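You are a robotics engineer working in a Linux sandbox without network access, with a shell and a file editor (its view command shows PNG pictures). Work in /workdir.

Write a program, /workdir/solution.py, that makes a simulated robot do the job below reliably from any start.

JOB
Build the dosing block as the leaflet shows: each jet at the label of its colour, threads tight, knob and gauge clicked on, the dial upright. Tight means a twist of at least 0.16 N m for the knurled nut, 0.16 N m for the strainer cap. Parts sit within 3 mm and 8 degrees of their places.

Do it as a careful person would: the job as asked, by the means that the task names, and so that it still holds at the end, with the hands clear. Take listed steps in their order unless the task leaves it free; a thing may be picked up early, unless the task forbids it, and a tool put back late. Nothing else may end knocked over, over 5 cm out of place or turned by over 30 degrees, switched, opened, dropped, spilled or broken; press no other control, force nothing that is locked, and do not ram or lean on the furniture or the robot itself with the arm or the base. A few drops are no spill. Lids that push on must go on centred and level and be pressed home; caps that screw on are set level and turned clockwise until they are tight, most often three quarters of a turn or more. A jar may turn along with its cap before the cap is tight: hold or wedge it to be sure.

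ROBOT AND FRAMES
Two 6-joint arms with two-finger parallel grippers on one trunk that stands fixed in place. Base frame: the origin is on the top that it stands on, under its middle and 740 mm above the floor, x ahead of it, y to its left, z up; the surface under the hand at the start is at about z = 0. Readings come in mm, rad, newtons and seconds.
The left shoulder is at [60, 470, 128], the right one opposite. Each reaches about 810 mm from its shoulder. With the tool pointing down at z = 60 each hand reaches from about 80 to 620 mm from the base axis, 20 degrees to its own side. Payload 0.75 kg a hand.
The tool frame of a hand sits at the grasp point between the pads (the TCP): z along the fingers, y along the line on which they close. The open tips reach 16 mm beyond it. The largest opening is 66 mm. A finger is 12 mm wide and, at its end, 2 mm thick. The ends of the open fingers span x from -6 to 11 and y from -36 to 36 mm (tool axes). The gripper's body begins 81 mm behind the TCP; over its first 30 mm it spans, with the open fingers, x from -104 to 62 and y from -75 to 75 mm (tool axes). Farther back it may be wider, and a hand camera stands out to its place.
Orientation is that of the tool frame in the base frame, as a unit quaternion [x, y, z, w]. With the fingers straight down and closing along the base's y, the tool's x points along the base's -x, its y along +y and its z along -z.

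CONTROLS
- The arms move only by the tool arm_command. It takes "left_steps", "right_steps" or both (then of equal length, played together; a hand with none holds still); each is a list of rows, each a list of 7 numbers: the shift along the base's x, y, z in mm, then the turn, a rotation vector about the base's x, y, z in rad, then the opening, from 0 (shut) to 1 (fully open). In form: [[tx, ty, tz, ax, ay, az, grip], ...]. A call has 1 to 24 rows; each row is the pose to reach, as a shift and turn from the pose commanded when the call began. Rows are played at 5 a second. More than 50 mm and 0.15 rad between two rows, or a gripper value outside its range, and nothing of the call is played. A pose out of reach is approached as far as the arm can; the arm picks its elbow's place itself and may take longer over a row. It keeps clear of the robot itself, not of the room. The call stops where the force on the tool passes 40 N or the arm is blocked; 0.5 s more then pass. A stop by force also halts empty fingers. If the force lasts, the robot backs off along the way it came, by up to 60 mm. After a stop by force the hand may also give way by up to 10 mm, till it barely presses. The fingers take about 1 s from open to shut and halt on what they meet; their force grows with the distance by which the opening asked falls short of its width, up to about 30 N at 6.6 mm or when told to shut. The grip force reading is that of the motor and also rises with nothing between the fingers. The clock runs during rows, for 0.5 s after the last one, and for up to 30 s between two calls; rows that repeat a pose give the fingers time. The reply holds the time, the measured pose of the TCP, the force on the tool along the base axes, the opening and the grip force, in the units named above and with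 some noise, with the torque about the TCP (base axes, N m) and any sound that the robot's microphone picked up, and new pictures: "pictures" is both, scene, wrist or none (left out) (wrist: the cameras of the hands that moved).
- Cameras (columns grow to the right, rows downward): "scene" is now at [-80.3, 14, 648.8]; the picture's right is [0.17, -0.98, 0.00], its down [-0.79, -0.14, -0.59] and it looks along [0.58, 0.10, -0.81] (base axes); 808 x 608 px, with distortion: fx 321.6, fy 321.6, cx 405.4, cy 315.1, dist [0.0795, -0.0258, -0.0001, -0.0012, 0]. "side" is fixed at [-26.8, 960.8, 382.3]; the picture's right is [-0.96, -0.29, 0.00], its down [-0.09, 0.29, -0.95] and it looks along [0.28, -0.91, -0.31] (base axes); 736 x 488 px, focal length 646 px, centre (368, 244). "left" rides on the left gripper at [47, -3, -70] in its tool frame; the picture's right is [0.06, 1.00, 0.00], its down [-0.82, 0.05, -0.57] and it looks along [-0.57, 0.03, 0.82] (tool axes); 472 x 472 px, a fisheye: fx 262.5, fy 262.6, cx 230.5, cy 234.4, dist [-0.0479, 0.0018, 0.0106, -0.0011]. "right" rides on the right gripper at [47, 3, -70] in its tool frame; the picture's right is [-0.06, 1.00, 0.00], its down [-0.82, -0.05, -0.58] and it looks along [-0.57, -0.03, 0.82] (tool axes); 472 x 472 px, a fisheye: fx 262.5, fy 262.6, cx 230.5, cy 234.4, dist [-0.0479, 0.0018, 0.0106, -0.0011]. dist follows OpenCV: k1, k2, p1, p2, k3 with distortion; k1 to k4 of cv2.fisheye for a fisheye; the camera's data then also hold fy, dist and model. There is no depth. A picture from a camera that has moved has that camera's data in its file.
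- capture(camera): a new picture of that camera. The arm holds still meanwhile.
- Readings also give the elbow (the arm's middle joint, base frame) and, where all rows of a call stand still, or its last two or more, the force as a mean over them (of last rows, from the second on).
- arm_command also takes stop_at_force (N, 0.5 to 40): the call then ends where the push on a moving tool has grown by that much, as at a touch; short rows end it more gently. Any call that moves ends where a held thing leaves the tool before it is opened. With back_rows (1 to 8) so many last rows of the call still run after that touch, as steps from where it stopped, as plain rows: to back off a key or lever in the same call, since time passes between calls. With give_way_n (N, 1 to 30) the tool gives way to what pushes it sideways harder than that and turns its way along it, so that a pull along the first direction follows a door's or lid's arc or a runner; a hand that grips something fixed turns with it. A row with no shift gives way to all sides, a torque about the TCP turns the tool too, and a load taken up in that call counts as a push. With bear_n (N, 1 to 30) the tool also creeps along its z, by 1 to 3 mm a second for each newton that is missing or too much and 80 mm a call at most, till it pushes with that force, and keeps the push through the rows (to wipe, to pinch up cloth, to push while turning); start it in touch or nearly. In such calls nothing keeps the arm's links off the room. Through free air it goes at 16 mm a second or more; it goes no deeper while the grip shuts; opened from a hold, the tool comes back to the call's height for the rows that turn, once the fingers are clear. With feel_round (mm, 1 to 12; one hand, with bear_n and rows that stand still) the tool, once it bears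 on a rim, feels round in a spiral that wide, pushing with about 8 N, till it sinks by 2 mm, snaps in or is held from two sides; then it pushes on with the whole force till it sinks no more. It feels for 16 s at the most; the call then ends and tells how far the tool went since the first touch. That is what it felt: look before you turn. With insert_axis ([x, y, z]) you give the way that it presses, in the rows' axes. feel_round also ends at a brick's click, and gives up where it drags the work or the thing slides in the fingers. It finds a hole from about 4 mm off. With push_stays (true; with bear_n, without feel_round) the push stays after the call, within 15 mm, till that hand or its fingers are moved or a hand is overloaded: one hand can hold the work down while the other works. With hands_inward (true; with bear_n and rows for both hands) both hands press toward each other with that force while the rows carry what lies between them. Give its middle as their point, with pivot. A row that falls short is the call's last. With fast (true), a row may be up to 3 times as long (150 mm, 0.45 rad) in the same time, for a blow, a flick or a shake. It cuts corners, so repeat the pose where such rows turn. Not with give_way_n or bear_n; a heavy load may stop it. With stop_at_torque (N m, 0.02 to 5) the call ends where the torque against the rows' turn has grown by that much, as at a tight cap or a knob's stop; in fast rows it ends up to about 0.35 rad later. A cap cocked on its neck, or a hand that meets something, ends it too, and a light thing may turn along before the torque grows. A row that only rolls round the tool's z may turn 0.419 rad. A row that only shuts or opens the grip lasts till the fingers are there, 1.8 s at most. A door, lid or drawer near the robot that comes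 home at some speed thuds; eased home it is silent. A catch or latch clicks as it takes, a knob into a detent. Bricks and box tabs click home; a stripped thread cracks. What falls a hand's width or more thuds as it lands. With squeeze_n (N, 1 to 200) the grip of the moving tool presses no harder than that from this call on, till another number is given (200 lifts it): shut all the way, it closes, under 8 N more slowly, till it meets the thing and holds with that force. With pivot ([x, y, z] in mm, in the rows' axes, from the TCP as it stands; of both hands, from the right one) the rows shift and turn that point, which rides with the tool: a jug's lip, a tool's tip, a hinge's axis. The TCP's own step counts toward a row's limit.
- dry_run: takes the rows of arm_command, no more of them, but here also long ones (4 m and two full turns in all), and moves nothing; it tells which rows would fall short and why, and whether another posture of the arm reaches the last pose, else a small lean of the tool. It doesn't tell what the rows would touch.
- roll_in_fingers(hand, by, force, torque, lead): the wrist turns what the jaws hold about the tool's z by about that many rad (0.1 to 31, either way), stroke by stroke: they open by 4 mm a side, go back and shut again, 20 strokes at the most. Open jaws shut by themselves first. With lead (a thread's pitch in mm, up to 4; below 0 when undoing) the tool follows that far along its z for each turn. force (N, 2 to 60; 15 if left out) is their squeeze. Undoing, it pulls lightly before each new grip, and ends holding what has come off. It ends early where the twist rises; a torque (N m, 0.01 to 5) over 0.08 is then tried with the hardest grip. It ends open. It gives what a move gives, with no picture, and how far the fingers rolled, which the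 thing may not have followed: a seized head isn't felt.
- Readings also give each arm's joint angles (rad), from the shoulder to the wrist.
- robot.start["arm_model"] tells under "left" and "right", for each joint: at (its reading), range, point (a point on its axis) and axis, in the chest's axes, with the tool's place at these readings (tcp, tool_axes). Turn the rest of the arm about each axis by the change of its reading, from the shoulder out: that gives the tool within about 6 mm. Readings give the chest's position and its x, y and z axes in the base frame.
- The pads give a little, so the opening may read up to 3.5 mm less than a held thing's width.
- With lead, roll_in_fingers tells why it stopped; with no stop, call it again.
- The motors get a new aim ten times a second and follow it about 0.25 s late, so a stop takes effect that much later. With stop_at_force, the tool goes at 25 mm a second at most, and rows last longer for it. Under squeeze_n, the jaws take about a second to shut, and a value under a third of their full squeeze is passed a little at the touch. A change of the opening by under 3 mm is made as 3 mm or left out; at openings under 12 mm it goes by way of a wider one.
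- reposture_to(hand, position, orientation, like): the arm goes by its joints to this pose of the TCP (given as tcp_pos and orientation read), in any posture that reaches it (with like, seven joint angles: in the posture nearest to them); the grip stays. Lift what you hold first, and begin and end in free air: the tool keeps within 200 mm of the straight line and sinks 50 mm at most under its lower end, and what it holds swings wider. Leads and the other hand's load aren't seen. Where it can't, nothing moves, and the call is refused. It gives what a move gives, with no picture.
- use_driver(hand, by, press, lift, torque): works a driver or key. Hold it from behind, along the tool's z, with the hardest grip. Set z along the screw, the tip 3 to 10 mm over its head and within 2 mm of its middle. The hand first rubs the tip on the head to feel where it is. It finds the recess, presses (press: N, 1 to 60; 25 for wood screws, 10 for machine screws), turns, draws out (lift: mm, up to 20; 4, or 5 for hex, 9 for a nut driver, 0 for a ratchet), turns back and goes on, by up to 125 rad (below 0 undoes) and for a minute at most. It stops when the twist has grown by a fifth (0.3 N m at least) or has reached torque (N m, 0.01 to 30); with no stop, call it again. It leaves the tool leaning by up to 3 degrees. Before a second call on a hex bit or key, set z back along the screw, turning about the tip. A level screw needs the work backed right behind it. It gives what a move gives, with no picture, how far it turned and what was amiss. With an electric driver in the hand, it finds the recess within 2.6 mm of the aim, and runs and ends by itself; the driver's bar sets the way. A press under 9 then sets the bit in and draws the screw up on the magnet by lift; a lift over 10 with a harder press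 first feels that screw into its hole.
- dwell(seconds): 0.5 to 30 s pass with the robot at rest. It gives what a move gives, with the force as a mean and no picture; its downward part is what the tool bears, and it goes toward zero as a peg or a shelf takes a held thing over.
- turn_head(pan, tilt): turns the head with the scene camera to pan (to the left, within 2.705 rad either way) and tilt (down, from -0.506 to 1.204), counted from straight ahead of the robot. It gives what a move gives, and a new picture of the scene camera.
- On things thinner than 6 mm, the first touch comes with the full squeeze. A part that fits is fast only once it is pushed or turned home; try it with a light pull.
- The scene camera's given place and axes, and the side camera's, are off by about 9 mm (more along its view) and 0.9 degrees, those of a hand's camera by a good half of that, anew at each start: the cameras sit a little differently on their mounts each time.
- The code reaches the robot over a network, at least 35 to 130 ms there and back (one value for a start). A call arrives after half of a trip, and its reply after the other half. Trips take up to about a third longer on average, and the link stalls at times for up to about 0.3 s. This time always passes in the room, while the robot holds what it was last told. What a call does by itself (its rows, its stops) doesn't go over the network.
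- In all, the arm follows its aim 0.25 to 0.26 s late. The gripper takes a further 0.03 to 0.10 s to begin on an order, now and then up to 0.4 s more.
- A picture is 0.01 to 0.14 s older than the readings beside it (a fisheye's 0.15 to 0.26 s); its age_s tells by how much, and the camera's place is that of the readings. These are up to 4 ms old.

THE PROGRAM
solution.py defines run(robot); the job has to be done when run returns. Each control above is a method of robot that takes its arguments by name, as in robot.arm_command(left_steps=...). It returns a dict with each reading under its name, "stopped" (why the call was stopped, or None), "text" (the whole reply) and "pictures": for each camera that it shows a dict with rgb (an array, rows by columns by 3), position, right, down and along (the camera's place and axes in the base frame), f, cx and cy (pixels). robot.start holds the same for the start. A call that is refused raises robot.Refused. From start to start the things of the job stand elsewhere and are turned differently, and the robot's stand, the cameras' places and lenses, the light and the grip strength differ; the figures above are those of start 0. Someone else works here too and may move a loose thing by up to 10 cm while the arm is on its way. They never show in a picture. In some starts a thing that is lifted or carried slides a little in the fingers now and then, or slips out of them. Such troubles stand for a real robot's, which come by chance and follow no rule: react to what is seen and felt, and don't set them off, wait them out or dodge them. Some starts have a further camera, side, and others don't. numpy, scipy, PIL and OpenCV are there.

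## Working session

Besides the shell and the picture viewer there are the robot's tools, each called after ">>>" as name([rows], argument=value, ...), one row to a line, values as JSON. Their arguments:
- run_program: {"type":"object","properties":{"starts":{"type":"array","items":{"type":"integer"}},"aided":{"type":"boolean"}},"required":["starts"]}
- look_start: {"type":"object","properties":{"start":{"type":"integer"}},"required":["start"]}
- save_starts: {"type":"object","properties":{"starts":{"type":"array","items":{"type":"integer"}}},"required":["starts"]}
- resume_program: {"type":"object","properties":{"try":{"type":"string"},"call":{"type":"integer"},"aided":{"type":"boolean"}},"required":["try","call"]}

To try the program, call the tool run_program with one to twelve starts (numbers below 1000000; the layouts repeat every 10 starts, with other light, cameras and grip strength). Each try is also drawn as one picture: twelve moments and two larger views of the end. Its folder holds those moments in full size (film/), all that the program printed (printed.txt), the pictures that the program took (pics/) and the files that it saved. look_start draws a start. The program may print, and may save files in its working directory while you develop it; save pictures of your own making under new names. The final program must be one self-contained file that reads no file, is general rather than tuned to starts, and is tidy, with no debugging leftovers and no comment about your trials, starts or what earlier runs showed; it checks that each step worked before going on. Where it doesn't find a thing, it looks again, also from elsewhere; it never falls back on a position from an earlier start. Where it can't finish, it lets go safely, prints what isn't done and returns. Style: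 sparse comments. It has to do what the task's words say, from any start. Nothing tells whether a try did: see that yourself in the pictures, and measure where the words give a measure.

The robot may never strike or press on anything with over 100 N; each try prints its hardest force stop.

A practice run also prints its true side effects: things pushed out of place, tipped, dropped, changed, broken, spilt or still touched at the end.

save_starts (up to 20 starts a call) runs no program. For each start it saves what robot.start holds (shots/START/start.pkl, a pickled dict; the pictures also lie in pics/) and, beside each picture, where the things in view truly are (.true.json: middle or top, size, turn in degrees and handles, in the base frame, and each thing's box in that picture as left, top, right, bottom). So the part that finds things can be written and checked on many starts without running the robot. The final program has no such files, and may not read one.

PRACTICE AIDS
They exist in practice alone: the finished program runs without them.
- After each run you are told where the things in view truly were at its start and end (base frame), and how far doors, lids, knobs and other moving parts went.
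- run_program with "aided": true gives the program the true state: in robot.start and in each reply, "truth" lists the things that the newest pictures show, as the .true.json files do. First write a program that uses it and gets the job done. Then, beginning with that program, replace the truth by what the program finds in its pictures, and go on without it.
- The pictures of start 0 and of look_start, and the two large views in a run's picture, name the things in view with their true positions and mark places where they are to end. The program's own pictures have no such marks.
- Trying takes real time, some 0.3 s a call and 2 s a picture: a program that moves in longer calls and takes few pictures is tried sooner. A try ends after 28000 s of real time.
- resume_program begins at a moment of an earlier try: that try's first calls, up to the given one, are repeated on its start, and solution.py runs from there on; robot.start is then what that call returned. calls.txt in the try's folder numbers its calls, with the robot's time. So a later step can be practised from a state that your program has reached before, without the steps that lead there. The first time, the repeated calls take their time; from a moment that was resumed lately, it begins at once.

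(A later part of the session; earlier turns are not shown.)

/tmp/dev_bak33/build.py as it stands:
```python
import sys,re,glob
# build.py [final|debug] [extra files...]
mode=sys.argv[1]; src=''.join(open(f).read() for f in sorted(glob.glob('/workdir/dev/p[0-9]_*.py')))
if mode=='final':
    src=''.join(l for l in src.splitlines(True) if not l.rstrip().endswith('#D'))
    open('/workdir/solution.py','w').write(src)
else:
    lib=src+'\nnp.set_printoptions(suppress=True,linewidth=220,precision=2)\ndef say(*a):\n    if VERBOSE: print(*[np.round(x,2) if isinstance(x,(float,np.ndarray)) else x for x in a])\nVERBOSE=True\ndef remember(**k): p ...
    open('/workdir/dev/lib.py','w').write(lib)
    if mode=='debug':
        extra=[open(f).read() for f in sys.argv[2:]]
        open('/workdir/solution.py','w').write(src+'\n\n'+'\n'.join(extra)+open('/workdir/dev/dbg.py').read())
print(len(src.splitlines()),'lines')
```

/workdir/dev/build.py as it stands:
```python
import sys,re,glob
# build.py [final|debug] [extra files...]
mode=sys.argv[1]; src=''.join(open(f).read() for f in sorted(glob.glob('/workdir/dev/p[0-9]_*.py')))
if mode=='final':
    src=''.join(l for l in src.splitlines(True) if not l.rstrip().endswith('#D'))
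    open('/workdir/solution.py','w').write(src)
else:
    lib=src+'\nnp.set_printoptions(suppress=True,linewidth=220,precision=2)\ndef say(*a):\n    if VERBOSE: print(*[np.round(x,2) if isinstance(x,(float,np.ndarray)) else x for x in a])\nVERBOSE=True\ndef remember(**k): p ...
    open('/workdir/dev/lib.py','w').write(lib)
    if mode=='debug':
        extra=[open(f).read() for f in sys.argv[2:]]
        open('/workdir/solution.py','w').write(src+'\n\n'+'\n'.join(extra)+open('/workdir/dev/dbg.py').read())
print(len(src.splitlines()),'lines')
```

>>> run_program(starts=[208,2032], aided=false)

```text
start 208: the program ran to its end; ended at 1749 s after 1307 calls; force stops 0; side effects: none; picture: runs/055_start208/film.png
truly, at the start (base frame, mm): dosing block middle [346.0, 94.0, 30.0], turned -94.0 degrees; check valve middle [405.0, 417.0, 17.0], turned -90.0 degrees; green jet middle [330.0, 293.0, 13.0], turned -90.0 degrees; hose tail middle [226.0, 473.0, 22.0], turned 104.0 degrees; check valve middle [405.0, 355.0, 17.0], turned -90.0 degrees; blue jet middle [282.0, 494.0, 9.0], turned 56.0 degrees; hose tail middle [165.0, 293.0, 22.0], turned -27.0 degrees; check valve middle [405.0, 293.0, 17.0], turned -90.0 degrees; red jet middle [277.0, 402.0, 13.0], turned -84.0 degrees; hose tail middle [192.0, 343.0, 22.0], turned 73.0 degrees; mesh strainer middle [330.0, -115.0, 24.0], turned -90.0 degrees; knurled nut middle [405.0, -107.0, 23.0], turned -90.0 degrees; knurled nut middle [405.0, -175.0, 23.0], turned -90.0 degrees; knurled nut middle [405.0, -243.0, 23.0], turned -90.0 degrees; strainer cap middle [93.0, -224.0, 22.0], turned 78.0 degrees; flow knob middle [179.0, -109.0, 11.0], turned 154.0 degrees
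truly, at the end (base frame, mm): dosing block middle [346.0, 95.0, 30.0], turned -94.0 degrees; check valve middle [382.0, 92.0, 59.0], turned -79.0 degrees; green jet middle [387.0, 166.0, 74.0], turned -3.0 degrees; hose tail middle [376.0, 17.0, 94.0], turned 85.0 degrees; check valve middle [376.0, 17.0, 59.0], turned -146.0 degrees; blue jet middle [382.0, 92.0, 74.0], turned 51.0 degrees; hose tail middle [387.0, 167.0, 94.0], turned 89.0 degrees; check valve middle [387.0, 166.0, 59.0], turned -5.0 degrees; red jet middle [376.0, 17.0, 74.0], turned -125.0 degrees; hose tail middle [382.0, 92.0, 94.0], turned 115.0 degrees; mesh strainer middle [315.0, 171.0, 58.0], turned 98.0 degrees; knurled nut middle [376.0, 17.0, 71.0], turned -27.0 degrees; knurled nut middle [381.0, 92.0, 71.0], turned 16.0 degrees; knurled nut middle [387.0, 167.0, 71.0], turned 64.0 degrees; strainer cap middle [315.0, 172.0, 64.0], turned -39.0 degrees; flow knob middle [310.0, 97.0, 49.0], turned 120.0 degrees
[1307] calls 1307 real 1521 cpu 91 sim 1749.3

start 2032: the program ran to its end; ended at 2025 s after 1400 calls; force stops 0; side effects: none; picture: runs/055_start2032/film.png
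truly, at the start (base frame, mm): dosing block middle [307.0, 100.0, 30.0], turned -163.0 degrees; check valve middle [405.0, 417.0, 17.0], turned -90.0 degrees; green jet middle [330.0, 293.0, 13.0], turned -90.0 degrees; hose tail middle [300.0, 398.0, 26.0], turned -173.0 degrees; check valve middle [405.0, 355.0, 17.0], turned -90.0 degrees; blue jet middle [276.0, 487.0, 9.0], turned -107.0 degrees; hose tail middle [182.0, 244.0, 22.0], turned -142.0 degrees; check valve middle [405.0, 293.0, 17.0], turned -90.0 degrees; red jet middle [330.0, 355.0, 13.0], turned -90.0 degrees; hose tail middle [167.0, 348.0, 22.0], turned 13.0 degrees; mesh strainer middle [330.0, -115.0, 24.0], turned -90.0 degrees; knurled nut middle [405.0, -107.0, 23.0], turned -90.0 degrees; knurled nut middle [405.0, -175.0, 23.0], turned -90.0 degrees; knurled nut middle [405.0, -243.0, 23.0], turned -90.0 degrees; strainer cap middle [322.0, -202.0, 26.0], turned -104.0 degrees; flow knob middle [259.0, -155.0, 15.0], turned 25.0 degrees
truly, at the end (base frame, mm): dosing block middle [307.0, 100.0, 30.0], turned -163.0 degrees; check valve middle [246.0, 44.0, 59.0], turned 168.0 degrees; green jet middle [389.0, 87.0, 74.0], turned -73.0 degrees; hose tail middle [318.0, 66.0, 94.0], turned 129.0 degrees; check valve middle [318.0, 65.0, 59.0], turned -159.0 degrees; blue jet middle [318.0, 66.0, 74.0], turned 140.0 degrees; hose tail middle [246.0, 43.0, 94.0], turned 175.0 degrees; check valve middle [389.0, 87.0, 59.0], turned -75.0 degrees; red jet middle [246.0, 44.0, 74.0], turned -162.0 degrees; hose tail middle [389.0, 87.0, 94.0], turned -152.0 degrees; mesh strainer middle [368.0, 156.0, 58.0], turned 91.0 degrees; knurled nut middle [389.0, 87.0, 71.0], turned 12.0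 degrees; knurled nut middle [246.0, 43.0, 71.0], turned -98.0 degrees; knurled nut middle [317.0, 65.0, 71.0], turned -3.0 degrees; strainer cap middle [368.0, 156.0, 64.0], turned 24.0 degrees; flow knob middle [296.0, 134.0, 49.0], turned -124.0 degrees
[1400] calls 1400 real 1905 cpu 256 sim 2025.0
```

```bash
cd /workdir/dev; f=../runs/055_start2032/say.txt; grep -c observed $f; grep "\] loose" $f | sed "s/[0-9, -]*)//g; s/('//g" | cut -c1-300; grep "inspect failed\|PLACED\|\] seen" $f | awk '{ if ($2=="PLACED") printf "\n%s %s %s %s | ", $1,$3,$4,$5; else if ($2=="inspect") printf "%sFAIL ", $1; else printf "s%s ", $(NF-1)}' | cut -c1-200
```

```text
63
[58] loose [blue jet', hose tail', hose tail', green jet', red jet', check valve', hose tail', check valve', check valve', knurled nut', strainer cap', knurled nut', flow knob', mesh strainer', knurled nut']
s0.83 
[101] check valve 0.88 | s0.77 
[140] check valve 0.83 | s0.75 
[183] check valve 0.79 | s0.93 
[222] green jet 0.91 | s0.89 
[260] blue jet 0.85 | s0.91 
[299] red jet 0.75 | s0.75 s0.81 s0.81 
[381] hose tail 0.78 | s0.78 
[423] hose tail 0.71 | s0.79 
[461] hose tail 0.77 | s0.88 s0.88 s0.82 
[624] knurled nut 0.8 | s0.85 s0.9 s0.83 
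[783] knurled nut 0.78 | s0.83 s0.83 
[945] knurled nut 0.82 | s0.87 s0.57 
[1024] mesh strainer 0.76 | s0.72 s0.88 
[1177] strainer cap 0.87 | [1210]FAIL s0.95 s0.8 s0.87 
[1311] gauge 0.91 [ | s0.78 s0.71 
[1397] flow knob 0.76 | 
```

```bash
cd /workdir/dev; ls; export OMP_NUM_THREADS=1 OPENBLAS_NUM_THREADS=1; python build.py final; python lint.py; wc /workdir/solution.py
```

```text
a6.py
ba0.py
ba1.py
bak25
bak33
bak36
bak40
bak41
bak45
bh.py
bh_new.py
build.py
cam.py
cl.py
cov.py
cs.py
dbg.py
dot.py
ds.py
e1.py
e2.py
ed.py
ends.py
ev.py
ev2.py
ev3.py
final_36.py
final_44.py
fing.py
fing2.py
g1.py
g2.py
g3.py
g4.py
g5.py
g6.py
gw.py
hs.py
ik.py
jump.py
kin.py
km.py
km2.py
lg.py
lib.py
lint.py
mkcrops.py
mkheld.py
mkset.py
mont.py
old_p4.txt
op.py
p1_vision.py
p2_arm.py
p3_parts.py
p4_job.py
pd.py
ph.py
ph2.py
pit.py
poses4.pkl
res.sh
rg.sh
rim.py
s1.py
s10.py
s11.py
s12.py
s13.py
s14.py
s15.py
s16.py
s17.py
s18.py
s2.py
s3.py
s4.py
s5.py
s6.py
s7.py
s8.py
s9.py
se.py
sh1.py
sh2.py
sh3.py
sh4.py
sh5.py
sh6.py
snd.py
st2.py
stiff.py
sy.sh
t1.py
t2.py
t3.py
t4.py
t5.py
t6.py
t7.py
t8.py
th.py
v1.py
x1.py
x2.py
x3.py
x4.py
xb.py
xbase.py
xd.py
xe.py
xf.py
xm.py
xn.py
xr.py
xs.py
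xt.py
1902 lines
once: []
unused in grasp_for {'held'}
unused in inspect {'held'}
unused in work {None}
long lines []
['open']
 1902 10872 91754 /workdir/solution.py
```

```bash
cd /workdir/dev; cat xn.py; echo -----; cat xt.py; echo ----; cat build.py; cp /workdir/solution.py final_56.py
```

```text
NAMES=lambda rng:[str(n) for n in rng.permutation(['valve',str(rng.choice(['red','green','blue'])),'tail','nut','mesh','cap','knob'])]
-----
SAVE=True
LOUD=1
NAMES=globals().get('NAMES',['gauge']*5)
def work(self):
    self.persist(self.prepare,4); b=self.bench
    rng=np.random.default_rng(int(abs(b.block.pose.p[0])*1000))
    names=NAMES(rng) if callable(NAMES) else NAMES
    for name in names:
        step=[s for s in self.steps if name in s.kind.name][0]; fitter=self.fitter_for(step)
        def get(attempt):
            for o in self.hands: o.liking=1.3*((attempt+1)%3-1)
            if fitter.load and attempt%2==0 and attempt: fitter.put_down(fitter)
            self.fetch(fitter,step)
            if step.kind is GAUGE and self.spin_for(fitter,step,fitter.load.pose)[1] is None:
                fitter.put_down(fitter); raise Trouble('regrip')
            fitter.rise(120); fitter.see_load()
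            if fitter.load.score<0.45 or askew(fitter.load.pose)>0.2: fitter.put_down(fitter); raise Trouble('shifted')
        state={'n':0}; pick0=Hand.pick
        def pick(h,thing,tool):
            pick0(h,thing,tool); Hand.pick=pick0
            far=rng.random()<0.25
            p=h.pose.up(rng.uniform(0,60))
            if far:
                h.rise(CRUISE); goal=b.block.pose.p if h is fitter else np.array([200,0,0]); t=rng.uniform(0.3,1)
                p=Pose([*((1-t)*h.pose.p+t*goal)[:2],CRUISE],h.pose.R)
            for _ in range(20):
                t=Pose(p.p,rot(heading(rng.uniform(0,6.3))*rng.uniform(0.1,0.7))@p.R)
                if h.solve(t) is not None and b.clearance(t,66)>15: h.move(t); break
            state['n']=NCALL[0]; print('DROP',thing.kind.name,h.pose.p.round())
            h.set_gap(66); h.set_gap(0); self.recover(); checkpoint(self)
            import dataclasses
            for t in b.loose:
                if t.kind is step.kind: t.kind=dataclasses.replace(t.kind); HIDE.append((step.kind,t))
            raise Trouble('slipped')
        Hand.pick=pick
        try:
            self.persist(get,5); print('RECOVERED',name,NCALL[0]-state['n']); fitter.put_down(fitter)
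        except Trouble:
            print('LOST',name); self.persist(self.withdraw,3)
            if name=='gauge': break
        Hand.pick=pick0
        for k,t in HIDE: t.kind=k
        HIDE.clear()
    self.persist(self.withdraw,3)
Job.work=work
HIDE=[]
_detect=detect
def detect(view,kind,centre,half,floor,allowed,fallen=False):
    ok=lambda p: not any(k is kind and apart(t.middle,p)<kind.radius+4 for k,t in HIDE)
    return [t for t in _detect(view,kind,centre,half,floor,lambda p:allowed(p) and ok(p),fallen) if ok(t.middle)]
----
import sys,re,glob
# build.py [final|debug] [extra files...]
mode=sys.argv[1]; src=''.join(open(f).read() for f in sorted(glob.glob('/workdir/dev/p[0-9]_*.py')))
if mode=='final':
    src=''.join(l for l in src.splitlines(True) if not l.rstrip().endswith('#D'))
    open('/workdir/solution.py','w').write(src)
else:
    lib=src+'\nnp.set_printoptions(suppress=True,linewidth=220,precision=2)\ndef say(*a):\n    if VERBOSE: print(*[np.round(x,2) if isinstance(x,(float,np.ndarray)) else x for x in a])\nVERBOSE=True\ndef remember(**k): pass\n'
    open('/workdir/dev/lib.py','w').write(lib)
    if mode=='debug':
        extra=[open(f).read() for f in sys.argv[2:]]
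        open('/workdir/solution.py','w').write(src+'\n\n'+'\n'.join(extra)+open('/workdir/dev/dbg.py').read())
print(len(src.splitlines()),'lines')
```

```bash
cd /workdir/dev; sed -n 1,520p final_56.py
```

```text
"""Builds the dosing block: valves, jets, hose tails, nuts, strainer, cap, gauge, knob.

Each arm first calibrates itself with its hand camera on the block. All parts are then
found, gripped, set and checked by fitting their outlines to the pictures.
Lengths are in mm, angles in rad.
"""
import copy
import functools
import itertools
from dataclasses import dataclass

import cv2
import numpy as np
from scipy.optimize import least_squares
from scipy.spatial.transform import Rotation

EX, EY, EZ = np.eye(3)
DOWN = np.diag([-1.0, 1.0, -1.0])
SPINS = np.arange(24) * np.pi / 12


class Trouble(Exception):
    """A step did not work."""


def rot(vector):
    return cv2.Rodrigues(np.asarray(vector, float).reshape(3))[0]


def rotvec(matrix):
    return Rotation.from_matrix(matrix).as_rotvec()


def norm(vector):
    return float(np.linalg.norm(vector))


def apart(one, other):
    return norm((one - other)[:2])


def unit(vectors):
    return vectors / np.maximum(np.linalg.norm(vectors, axis=-1, keepdims=True), 1e-9)


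def wrap(angle):
    return (angle + np.pi) % (2 * np.pi) - np.pi


def cheapest(options):
    return min(options, key=lambda option: option[0], default=(np.inf, None))


def heading(angle):
    return np.array([np.cos(angle), np.sin(angle), 0.0])


def bearing(vector):
    return float(np.arctan2(vector[1], vector[0]))


def swing(start, end):
    """The shortest rotation from one direction to another."""
    axis = np.cross(start, end)
    return rot(unit(axis) * np.arctan2(norm(axis), start @ end))


class Pose:
    def __init__(self, p=(0, 0, 0), R=np.eye(3)):
        self.p, self.R = np.array(p, float), np.array(R, float)

    def __mul__(self, other):
        return Pose(self(other.p), self.R @ other.R)

    def __call__(self, points):
        return np.asarray(points, float) @ self.R.T + self.p

    def inv(self):
        return Pose(-self.p @ self.R, self.R.T)

    def up(self, height):
        return Pose(self.p + height * EZ, self.R)

    def minus(self, other):
        return np.r_[self.p - other.p, rotvec(self.R @ other.R.T)]

    def plus(self, step):
        return Pose(self.p + step[:3], rot(step[3:]) @ self.R)

    @property
    def axis(self):
        return self.R[:, 2]

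    @property
    def tilt(self):
        return float(np.arccos(np.clip(self.R[2, 2], -1, 1)))


def about(centre, step):
    """A shift with a turn about the given point."""
    R = rot(step[3:])
    return Pose(centre + step[:3] - R @ centre, R)


# ---------------------------------------------------------------- pictures

def sample(image, uv):
    flat = np.nan_to_num(uv.reshape(-1, 2), nan=-9).clip(-9, 9999).astype(np.float32)
    count = len(flat)
    flat = np.resize(flat, (count // 256 + 1, 256, 2))
    values = cv2.remap(image, flat, None, cv2.INTER_LINEAR)
    return values.reshape(-1, *image.shape[2:])[:count].reshape(uv.shape[:-1] + image.shape[2:])


def edge_directions(rgb, faint):
    """Each pixel's direction of change as a doubled angle, of length near one at a clear edge."""
    dy, dx = np.gradient(np.log(rgb + 20), axis=(0, 1))
    slope = ((dx + 1j * dy) ** 2).sum(-1)
    return slope / (abs(slope) + faint)


class View:
    """A picture with its lens, its place, and a mask of what is not hidden by the hand."""

    def __init__(self, picture, gain=np.ones(3)):
        self.pose = Pose(picture["position"], np.array([picture[k] for k in ("right", "down", "along")]).T)
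        self.focal = np.array([picture["f"], picture.get("fy", picture["f"])])
        self.middle = np.array([picture["cx"], picture["cy"]])
        self.dist = list(picture.get("dist", [0] * 5))
        self.fisheye = picture.get("model") == "fisheye"
        self.rgb = cv2.GaussianBlur(picture["rgb"].astype(np.float32), (0, 0), 0.7) * np.float32(gain)
        self.free = np.zeros(self.rgb.shape[:2], np.float32)
        self.free[4:-4, 4:-4] = 1
        if self.fisheye:
            v, u = np.indices(self.free.shape)
            self.free *= np.hypot(u - self.middle[0], v - self.middle[1]) < 0.97 * self.focal[0]
        top = self.free[:len(self.free) // 2] > 0
        self.level = float(np.median(self.rgb[:len(top)][top].mean(1)))
        slopes = edge_directions(self.rgb, 0.002)
        self.slopes = cv2.GaussianBlur(np.dstack([slopes.real, slopes.imag]).astype(np.float32), (0, 0), 1.2)

    def at(self, pose):
        view = copy.copy(self)
        view.pose = pose
        return view

    def project(self, points):
        x, y, z = np.moveaxis((points - self.pose.p) @ self.pose.R, -1, 0)
        k = self.dist
        if self.fisheye:
            r = np.maximum(np.hypot(x, y), 1e-9)
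            t = np.minimum(np.arctan2(r, z), 1.6)
            scale = t * np.polyval([k[3], k[2], k[1], k[0], 1], t * t) / r
            x, y = x * scale, y * scale
        else:
            x, y = x / np.maximum(z, 1), y / np.maximum(z, 1)
            r2 = np.minimum(x * x + y * y, 2.5)
            scale = np.polyval([k[4], k[1], k[0], 1], r2)
            x, y = (x * scale + 2 * k[2] * x * y + k[3] * (r2 + 2 * x * x),
                    y * scale + 2 * k[3] * x * y + k[2] * (r2 + 2 * y * y))
        return np.stack([x, y], -1) * self.focal + self.middle

    def colours(self, points):
        return sample(self.rgb, self.project(points))

    def sees(self, points):
        return sample(self.free, self.project(points)) > 0.9

    def scale(self, point):
        """Pixels to a millimetre at that point."""
        return self.focal[0] / norm(point - self.pose.p)


def grid(centre, half, step, turn=0.0):
    line = np.arange(-half, half + step / 2, step)
    return centre + line[None, :, None] * heading(turn) + line[:, None, None] * heading(turn + np.pi / 2)


def chroma(rgb):
    return rgb / (rgb.sum(-1, keepdims=True) + 15)


# ---------------------------------------------------------------- outlines

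class Edges:
    """Points on a model's edges: place, direction, outward side, and the change of colour
    that is expected on going outward (zero where it isn't known)."""

    def __init__(self, points, along, outward, tone=(0, 0, 0)):
        self.data = np.stack(np.broadcast_arrays(points, along, outward, np.array(tone, float)), 1)

    @staticmethod
    def of(data):
        return Edges(*data.transpose(1, 0, 2))

    @staticmethod
    def join(parts):
        return Edges.of(np.concatenate([part.data for part in parts]))

    @property
    def points(self):
        return self.data[:, 0]

    def only(self, keep):
        return Edges.of(self.data[keep])

    def moved(self, pose):
        return Edges(pose(self.points), self.data[:, 1] @ pose.R.T, self.data[:, 2] @ pose.R.T, self.data[:, 3])


def circle(centre, radius, tone=(0, 0, 0), count=28):
    a = np.arange(count) * 2 * np.pi / count
    out = np.c_[np.cos(a), np.sin(a), 0 * a]
    return Edges(centre + radius * out, np.cross(EZ, out), out, tone)


def line(start, end, outward, count, tone=(0, 0, 0)):
    start, end = np.array(start, float), np.array(end, float)
    t = (np.arange(count)[:, None] + 1) / (count + 1)
    return Edges(start + t * (end - start), unit(end - start), np.array(outward, float), tone)


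def rectangle(centre, half, step, tone=(0, 0, 0)):
    sides = []
    for sign, (a, b) in itertools.product((1, -1), ((0, 1), (1, 0))):
        out, along = sign * np.eye(3)[a], np.eye(3)[b] * half[b]
        middle = centre + out * half[a]
        sides.append(line(middle - along, middle + along, out, max(3, int(2 * half[b] / step)), tone))
    return Edges.join(sides)


def hidden(points, eye, pose, layers, margin=0.0):
    """Which points lie behind a stack of cylinders (radius, bottom, top)."""
    inverse = pose.inv()
    points, eye = inverse(points), inverse(eye)
    ray = eye - points
    rise = np.where(abs(ray[:, 2]) < 1e-6, 1e-6, ray[:, 2])
    nearest = -(points[:, :2] * ray[:, :2]).sum(1) / np.maximum((ray[:, :2] ** 2).sum(1), 1e-9)
    result = np.zeros(len(points), bool)
    for radius, bottom, top in layers:
        ends = np.sort([(z - points[:, 2]) / rise for z in (bottom - margin, top + margin)], 0)
        first, last = np.maximum(ends[0], 0), np.minimum(ends[1], 1)
        t = np.clip(nearest, first, last)[:, None]
        result |= (first < last) & (np.linalg.norm((points + t * ray)[:, :2], axis=1) < radius + margin)
    return result


@dataclass
class Match:
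    motion: Pose
    score: float
    seen: float
    info: np.ndarray


def trace(view, edges, reach):
    """Looks across each edge point for the edge in the picture."""
    points, along, outward, tone = edges.data.transpose(1, 0, 2)
    uv = view.project(points)
    normal = unit(view.project(points + 0.1 * along) - uv)[:, ::-1] * [1, -1]
    normal *= np.where(((view.project(points + 0.1 * outward) - uv) * normal).sum(1) < 0, -1, 1)[:, None]
    steps = np.arange(-reach - 1, reach + 1.01, 0.25)
    profile = sample(view.rgb, uv[:, None] + normal[:, None] * steps[:, None])
    level = (profile[:, 6:] + profile[:, :-6]).mean(2, keepdims=True) / 2
    change = (profile[:, 6:] - profile[:, :-6]) * np.sqrt(140 / (level + 20))
    steps = steps[3:-3]
    strength = np.where(tone.any(1)[:, None], (change * tone[:, None]).sum(2), np.linalg.norm(change, axis=2) / 1.7)
    peak = np.zeros(strength.shape, bool)
    peak[:, 1:-1] = (strength[:, 1:-1] >= strength[:, 2:]) & (strength[:, 1:-1] > strength[:, :-2])
    merit = np.sqrt(strength.clip(0)) * peak * np.exp(-0.5 * (steps / reach) ** 2)
    best, rows = merit.argmax(1).clip(1, len(steps) - 2), np.arange(len(uv))
    a, b, c = (strength[rows, best + k] for k in (-1, 0, 1))
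    offset = steps[best] + 0.125 * np.clip((a - c) / np.minimum(a - 2 * b + c, -1e-6), -1, 1)
    found = uv + normal * offset[:, None]
    return found, normal, (merit[rows, best] > 0) & (b > 7) & (sample(view.free, found) > 0.9)


def align(view, edges, centre, spread, reaches):
    """Moves a model rigidly till its edges lie on the picture's. The spread is the expected
    size of the shift and of the turn about the centre."""
    scale = np.diag(np.array(spread, float))
    x, info, score = np.zeros(6), np.eye(6), 0.0
    shown = edges
    for reach in reaches:
        shown = edges.only(view.sees(about(centre, scale @ x)(edges.points)))
        if len(shown.points) < 8:
            return Match(Pose(), 0.0, 0.0, np.zeros((6, 6)))
        found, normal, good = trace(view, shown.moved(about(centre, scale @ x)), reach)

        def misfit(x):
            return ((view.project(about(centre, scale @ x)(shown.points)) - found) * normal).sum(1)

        error = misfit(x)
        slope = np.array([misfit(x + 1e-3 * e) - error for e in np.eye(6)]).T / 1e-3
        start = x
        for width in (reach / 2, reach / 3, reach / 5, reach / 5):
            weight = good / (1 + ((error + slope @ (x - start)) / width) ** 2) / max(0.8, reach / 4) ** 2
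            info = slope.T @ (slope * weight[:, None])
            x = np.linalg.solve(info + np.eye(6), slope.T @ (weight * (slope @ start - error)))
        score = float(np.mean(good & (abs(misfit(x)) < 0.9)))
    inverse = np.linalg.pinv(scale)
    return Match(about(centre, scale @ x), score, len(shown.points) / len(edges.points), inverse.T @ info @ inverse)


# ---------------------------------------------------------------- the block

LABEL_TONES = {"green": (0.5, -0.6, 0.1), "blue": (0.6, 0.1, -0.7), "red": (-0.7, 0.35, 0.35)}
LIGHTER = np.full(3, 1 / 3)
OFF_BRASS = (-0.7, -0.2, 0.3)
BLOCK_TINT = np.array([0.88, 1.0, 1.09])
PITCH, ROW, DECK = 75.0, 36.0, 33.0
PORTS = [np.array([k * PITCH, ROW, DECK + 27.0]) for k in (-1, 0, 1)]
STRAINER_PORT = np.array([-PITCH, -ROW, DECK + 16.7])
SPINDLE = np.array([0.0, -ROW, DECK + 5.6])
SOCKET = np.array([PITCH, -ROW, DECK + 12.6])
LABELS = [np.array([k * PITCH, 4.0, DECK]) for k in (-1, 0, 1)]
BOSSES = [(Pose(p), [(r, DECK - p[2], h)]) for p, r, h in
          [*((p, 14.5, 0) for p in PORTS), (STRAINER_PORT, 14.5, 0), (SOCKET, 10.7, 0), (SPINDLE, 11, 0)]]
BOSSES.append((Pose(SPINDLE), [(4, 0, 12)]))


class Block:
    def __init__(self, pose, colours):
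        self.pose, self.colours = pose, colours
        parts = [rectangle(p, (31, 7.2), 4, LABEL_TONES[c]) for p, c in zip(LABELS, colours)]
        for port in (*PORTS, STRAINER_PORT):
            parts += [circle(port, 10.5, LIGHTER), circle(port, 14.5, -LIGHTER)]
        parts += [circle(SOCKET, 5.6, (0.7, 0.3, -0.2), 16), circle(SOCKET, 10.7, OFF_BRASS),
                  circle(SPINDLE, 11.0, OFF_BRASS), rectangle((DECK - 2.1) * EZ, (111.9, 65.8), 6)]
        self.edges = Edges.join(parts)

    def outline(self, view, things=()):
        edges = self.edges.moved(self.pose)
        covered = np.zeros(len(edges.points), bool)
        for pose, layers in BOSSES:
            covered |= hidden(edges.points, view.pose.p, self.pose * pose, layers, -0.4)
        for thing in things:
            covered |= hidden(edges.points, view.pose.p, thing.pose, thing.kind.layers, 1.5)
        return edges.only(~covered)

    def white_balance(self, view):
        points = self.pose([[x, y, DECK] for x in (-45, -38, -30, 30, 38, 45) for y in (-50, -35, -20, 25, 40, 55)])
        grey = np.median(view.colours(points[view.sees(points)]), 0) / BLOCK_TINT
        return grey.mean() / grey


def label_rows(view, centre, half):
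    """The likeliest places for a row of three labels, as blocks facing either way."""
    step, found = 2.0, []
    for turn in np.arange(0, np.pi, np.pi / 40):
        points = grid(np.r_[centre[:2], DECK], half + 110, step, turn)
        r, g, b = np.moveaxis(chroma(view.colours(points)) * view.sees(points)[..., None], -1, 0)
        maps = {}
        for colour, tint in (("green", g - (r + b) / 2), ("blue", b - (r + g) / 2), ("red", r - (g + b) / 2)):
            bar = cv2.blur(tint, (27, 5))
            maps[colour] = (bar - np.maximum(np.roll(bar, 8, 0), np.roll(bar, -8, 0))).clip(0, 0.15) + 0.004
        for colours in itertools.permutations(maps):
            merit = np.prod([np.roll(maps[c], -int(k * PITCH / step), 1) for k, c in zip((-1, 0, 1), colours)], 0)
            merit = cv2.GaussianBlur(merit, (0, 0), 1)[55:-55, 55:-55]
            at = np.unravel_index(merit.argmax(), merit.shape)
            found.append((merit[at], points[55:-55, 55:-55][at], turn, colours))
    _, middle, turn, colours = max(found, key=lambda entry: entry[0])
    poses = [Pose(middle, rot(angle * EZ)) * Pose(-LABELS[1]) for angle in (turn, turn + np.pi)]
    return [Block(poses[0], colours), Block(poses[1], colours[::-1])]


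def find_block(view, centre, half, things=(), colours=None):
    """The block as this picture shows it, and how well it matches."""
    results = []
    for block in label_rows(view, centre, half):
        if colours in (None, block.colours):
            sharp = view.scale(block.pose.p)
            reaches = [max(1.5, mm * sharp) for mm in (9, 9, 7, 5, 3, 2, 1.2, 1.2)]
            tilt = 0.06 if view.fisheye else 0.015
            match = align(view, block.outline(view, things), block.pose.p, (8, 8, 10, tilt, tilt, 0.06), reaches)
            block.pose = match.motion * block.pose
            results.append((match.score * min(1, match.seen / 0.3), block))
    return max(results, key=lambda entry: entry[0], default=(0.0, None))


# ---------------------------------------------------------------- arms

JOINTS = [0, 1, 3, 4, 5, 6]
FULL_GAP, TIP = 66.0, 16.0
TIP_FRONT, TIP_BACK = 7.9, -1.65
PAD = (TIP_FRONT + TIP_BACK) / 2
CRUISE = 180.0
BENT, TAUT, STRAIGHT = 0.65, 0.45, 0.3  # least angles of the elbow: in free moves, in fine work, and ever


def finger_edges(gap):
    parts = []
    for side in (1, -1):
        front, back = (np.array([x, side * gap / 2, TIP]) for x in (TIP_FRONT, TIP_BACK))
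        parts += [line(front, back, -side * EY, 5, LIGHTER),
                  line(back, back + [-12.2, side * 3.2, -36], -side * EY, 14, LIGHTER),
                  line(front + [0, side * 3.1, 0], front + [5.1, side * 10.8, -22], EX + EZ, 14, LIGHTER)]
    return Edges.join(parts)


def finger_hull(gap, side, rises):
    """Points round a finger's cross-sections, at these distances from its tip."""
    return np.array([[x, side * (gap / 2 + y), TIP - h] for h in rises
                     for x in np.linspace(TIP_FRONT + 0.3 * h, TIP_BACK - 0.38 * h, 4) for y in (0, 3 + 0.4 * h)])


def unhindered(reply):
    if reply["stopped"]:
        raise Trouble(reply["stopped"].split(";")[0])


class Chain:
    """The joints of one arm."""

    def __init__(self, start, side):
        model = start["arm_model"][side]
        chest = Pose(start["chest position"], np.array(start["chest axes"]).T)
        self.at, self.range = np.array(model["at"])[JOINTS], np.array(model["range"])[JOINTS]
        self.range[3] = self.range[3].clip(-1.7, 1.7)  # the wrist is never flipped
        self.points = chest(np.array(model["point"])[JOINTS])
        self.axes = unit(np.array(model["axis"])[JOINTS] @ chest.R.T)
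        self.tool = chest * Pose(model["tcp"], Rotation.from_matrix(np.array(model["tool_axes"]).T).as_matrix())
        self.shoulder = self.points[0]

    def forward(self, joints):
        """The tool's pose and its change with each joint."""
        link, axes, points = Pose(), [], []
        for axis, point, turn in zip(self.axes, self.points, joints - self.at):
            axes.append(link.R @ axis)
            points.append(link(point))
            R = rot(axis * turn)
            link = link * Pose(point - R @ point, R)
        pose = link * self.tool
        return pose, np.r_[np.cross(axes, pose.p - points).T, np.transpose(axes)]

    def inverse(self, target):
        """The joint angles for a pose, or None where it is out of reach."""
        turn = wrap(bearing(target.p - self.shoulder) - bearing(self.tool.p - self.shoulder))
        joints = np.array([self.at[0] + self.axes[0, 2] * turn, 0, np.pi / 2, 0, np.pi / 2, 0])
        pose, slope = self.forward(joints)
        joints[5] += bearing(pose.R.T @ target.R[:, 0]) * np.sign(slope[3:, 5] @ pose.axis)
        for _ in range(16):
            pose, slope = self.forward(joints)
            step = np.linalg.lstsq(slope, target.minus(pose), rcond=None)[0]
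            joints += step * min(1, 0.4 / max(abs(step).max(), 1e-9))
            if abs(step).max() < 1e-5:
                joints[5] = wrap(joints[5])
                inside = (joints > self.range[:, 0] + 0.08) & (joints < self.range[:, 1] - 0.08)
                return joints if inside.all() and joints[2] > STRAIGHT else None
        return None


class Arm:
    """An arm with its hand and camera. Poses are true ones, as far as it is calibrated."""

    def __init__(self, robot, side):
        self.robot, self.side = robot, side
        self.chain = Chain(robot.start, side)
        self.errors = np.zeros(11)
        self.gain, self.sounds = np.ones(3), ""
        self.note(robot.start)
        self.grip, self.drag, self.slant = min(self.gap, FULL_GAP), 4.0, np.zeros(3)
        self.mount = self.nominal = None

    def note(self, reply):
        self.reply = reply
        self.joints = np.array(reply[self.side + "_joint angles"])[JOINTS]
        self.read = Pose(reply[self.side + "_tcp_pos"], Rotation.from_quat(reply[self.side + "_orientation"]).as_matrix())
        self.gap = reply[self.side + "_opening"]
        self.force = np.array(reply[self.side + "_ft_force"])
        self.twist = -float(self.read.axis @ reply[self.side + "_wrist_torque"])
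        self.sounds += reply.get("heard", "")
        return reply

    @property
    def snapped(self):
        """Whether something was heard to snap in, and not to pop out again."""
        return self.sounds.rfind("snap") > self.sounds.rfind("pop")

    @property
    def stretched(self):
        """Whether the elbow is so straight that further moves would make the arm sink onto the work."""
        return self.joints[2] < STRAIGHT - 0.08 and self.pose.p[2] < CRUISE

    def correction(self, joints, errors):
        """From the read pose to the true one, by the joints' offsets, their sag and the base's shift."""
        pose, slope = self.chain.forward(joints)
        bent = joints + errors[:6]
        bent[1:3] += errors[6:8] * slope[2, 1:3] / 400
        return Pose(errors[8:]) * self.chain.forward(bent)[0] * pose.inv()

    @property
    def pose(self):
        return self.correction(self.joints, self.errors) * self.read

    def solve(self, target, elbow=BENT):
        """The joint readings at which the tool is at the target, or None if elbow or wrist would be too straight."""
        joints = self.joints
        for _ in range(2):
            joints = self.chain.inverse(self.correction(joints, self.errors).inv() * target)
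            if joints is None:
                return None
        return joints if min(joints[2], 2 * joints[4]) > elbow else None

    def leaned(self, target, most=0.7, elbow=BENT):
        """The pose with the least outward lean that makes it reachable, or None."""
        across = heading(bearing(target.p - self.chain.shoulder) - np.pi / 2)
        for lean in np.arange(0, most + 0.01, 0.03):
            pose = Pose(target.p, rot(across * lean) @ target.R)
            if self.solve(pose, elbow) is not None:
                return pose
        return None

    def play(self, steps, grip=None, **options):
        """Plays shifts and turns, each counted from the present command."""
        self.grip = self.grip if grip is None else float(np.clip(grip, 0, FULL_GAP))
        rows = [[*map(float, step), self.grip / FULL_GAP] for step in steps]
        return self.note(self.robot.arm_command(**{self.side + "_steps": rows}, **options))

    def shift(self, step, stride=30.0, **options):
```

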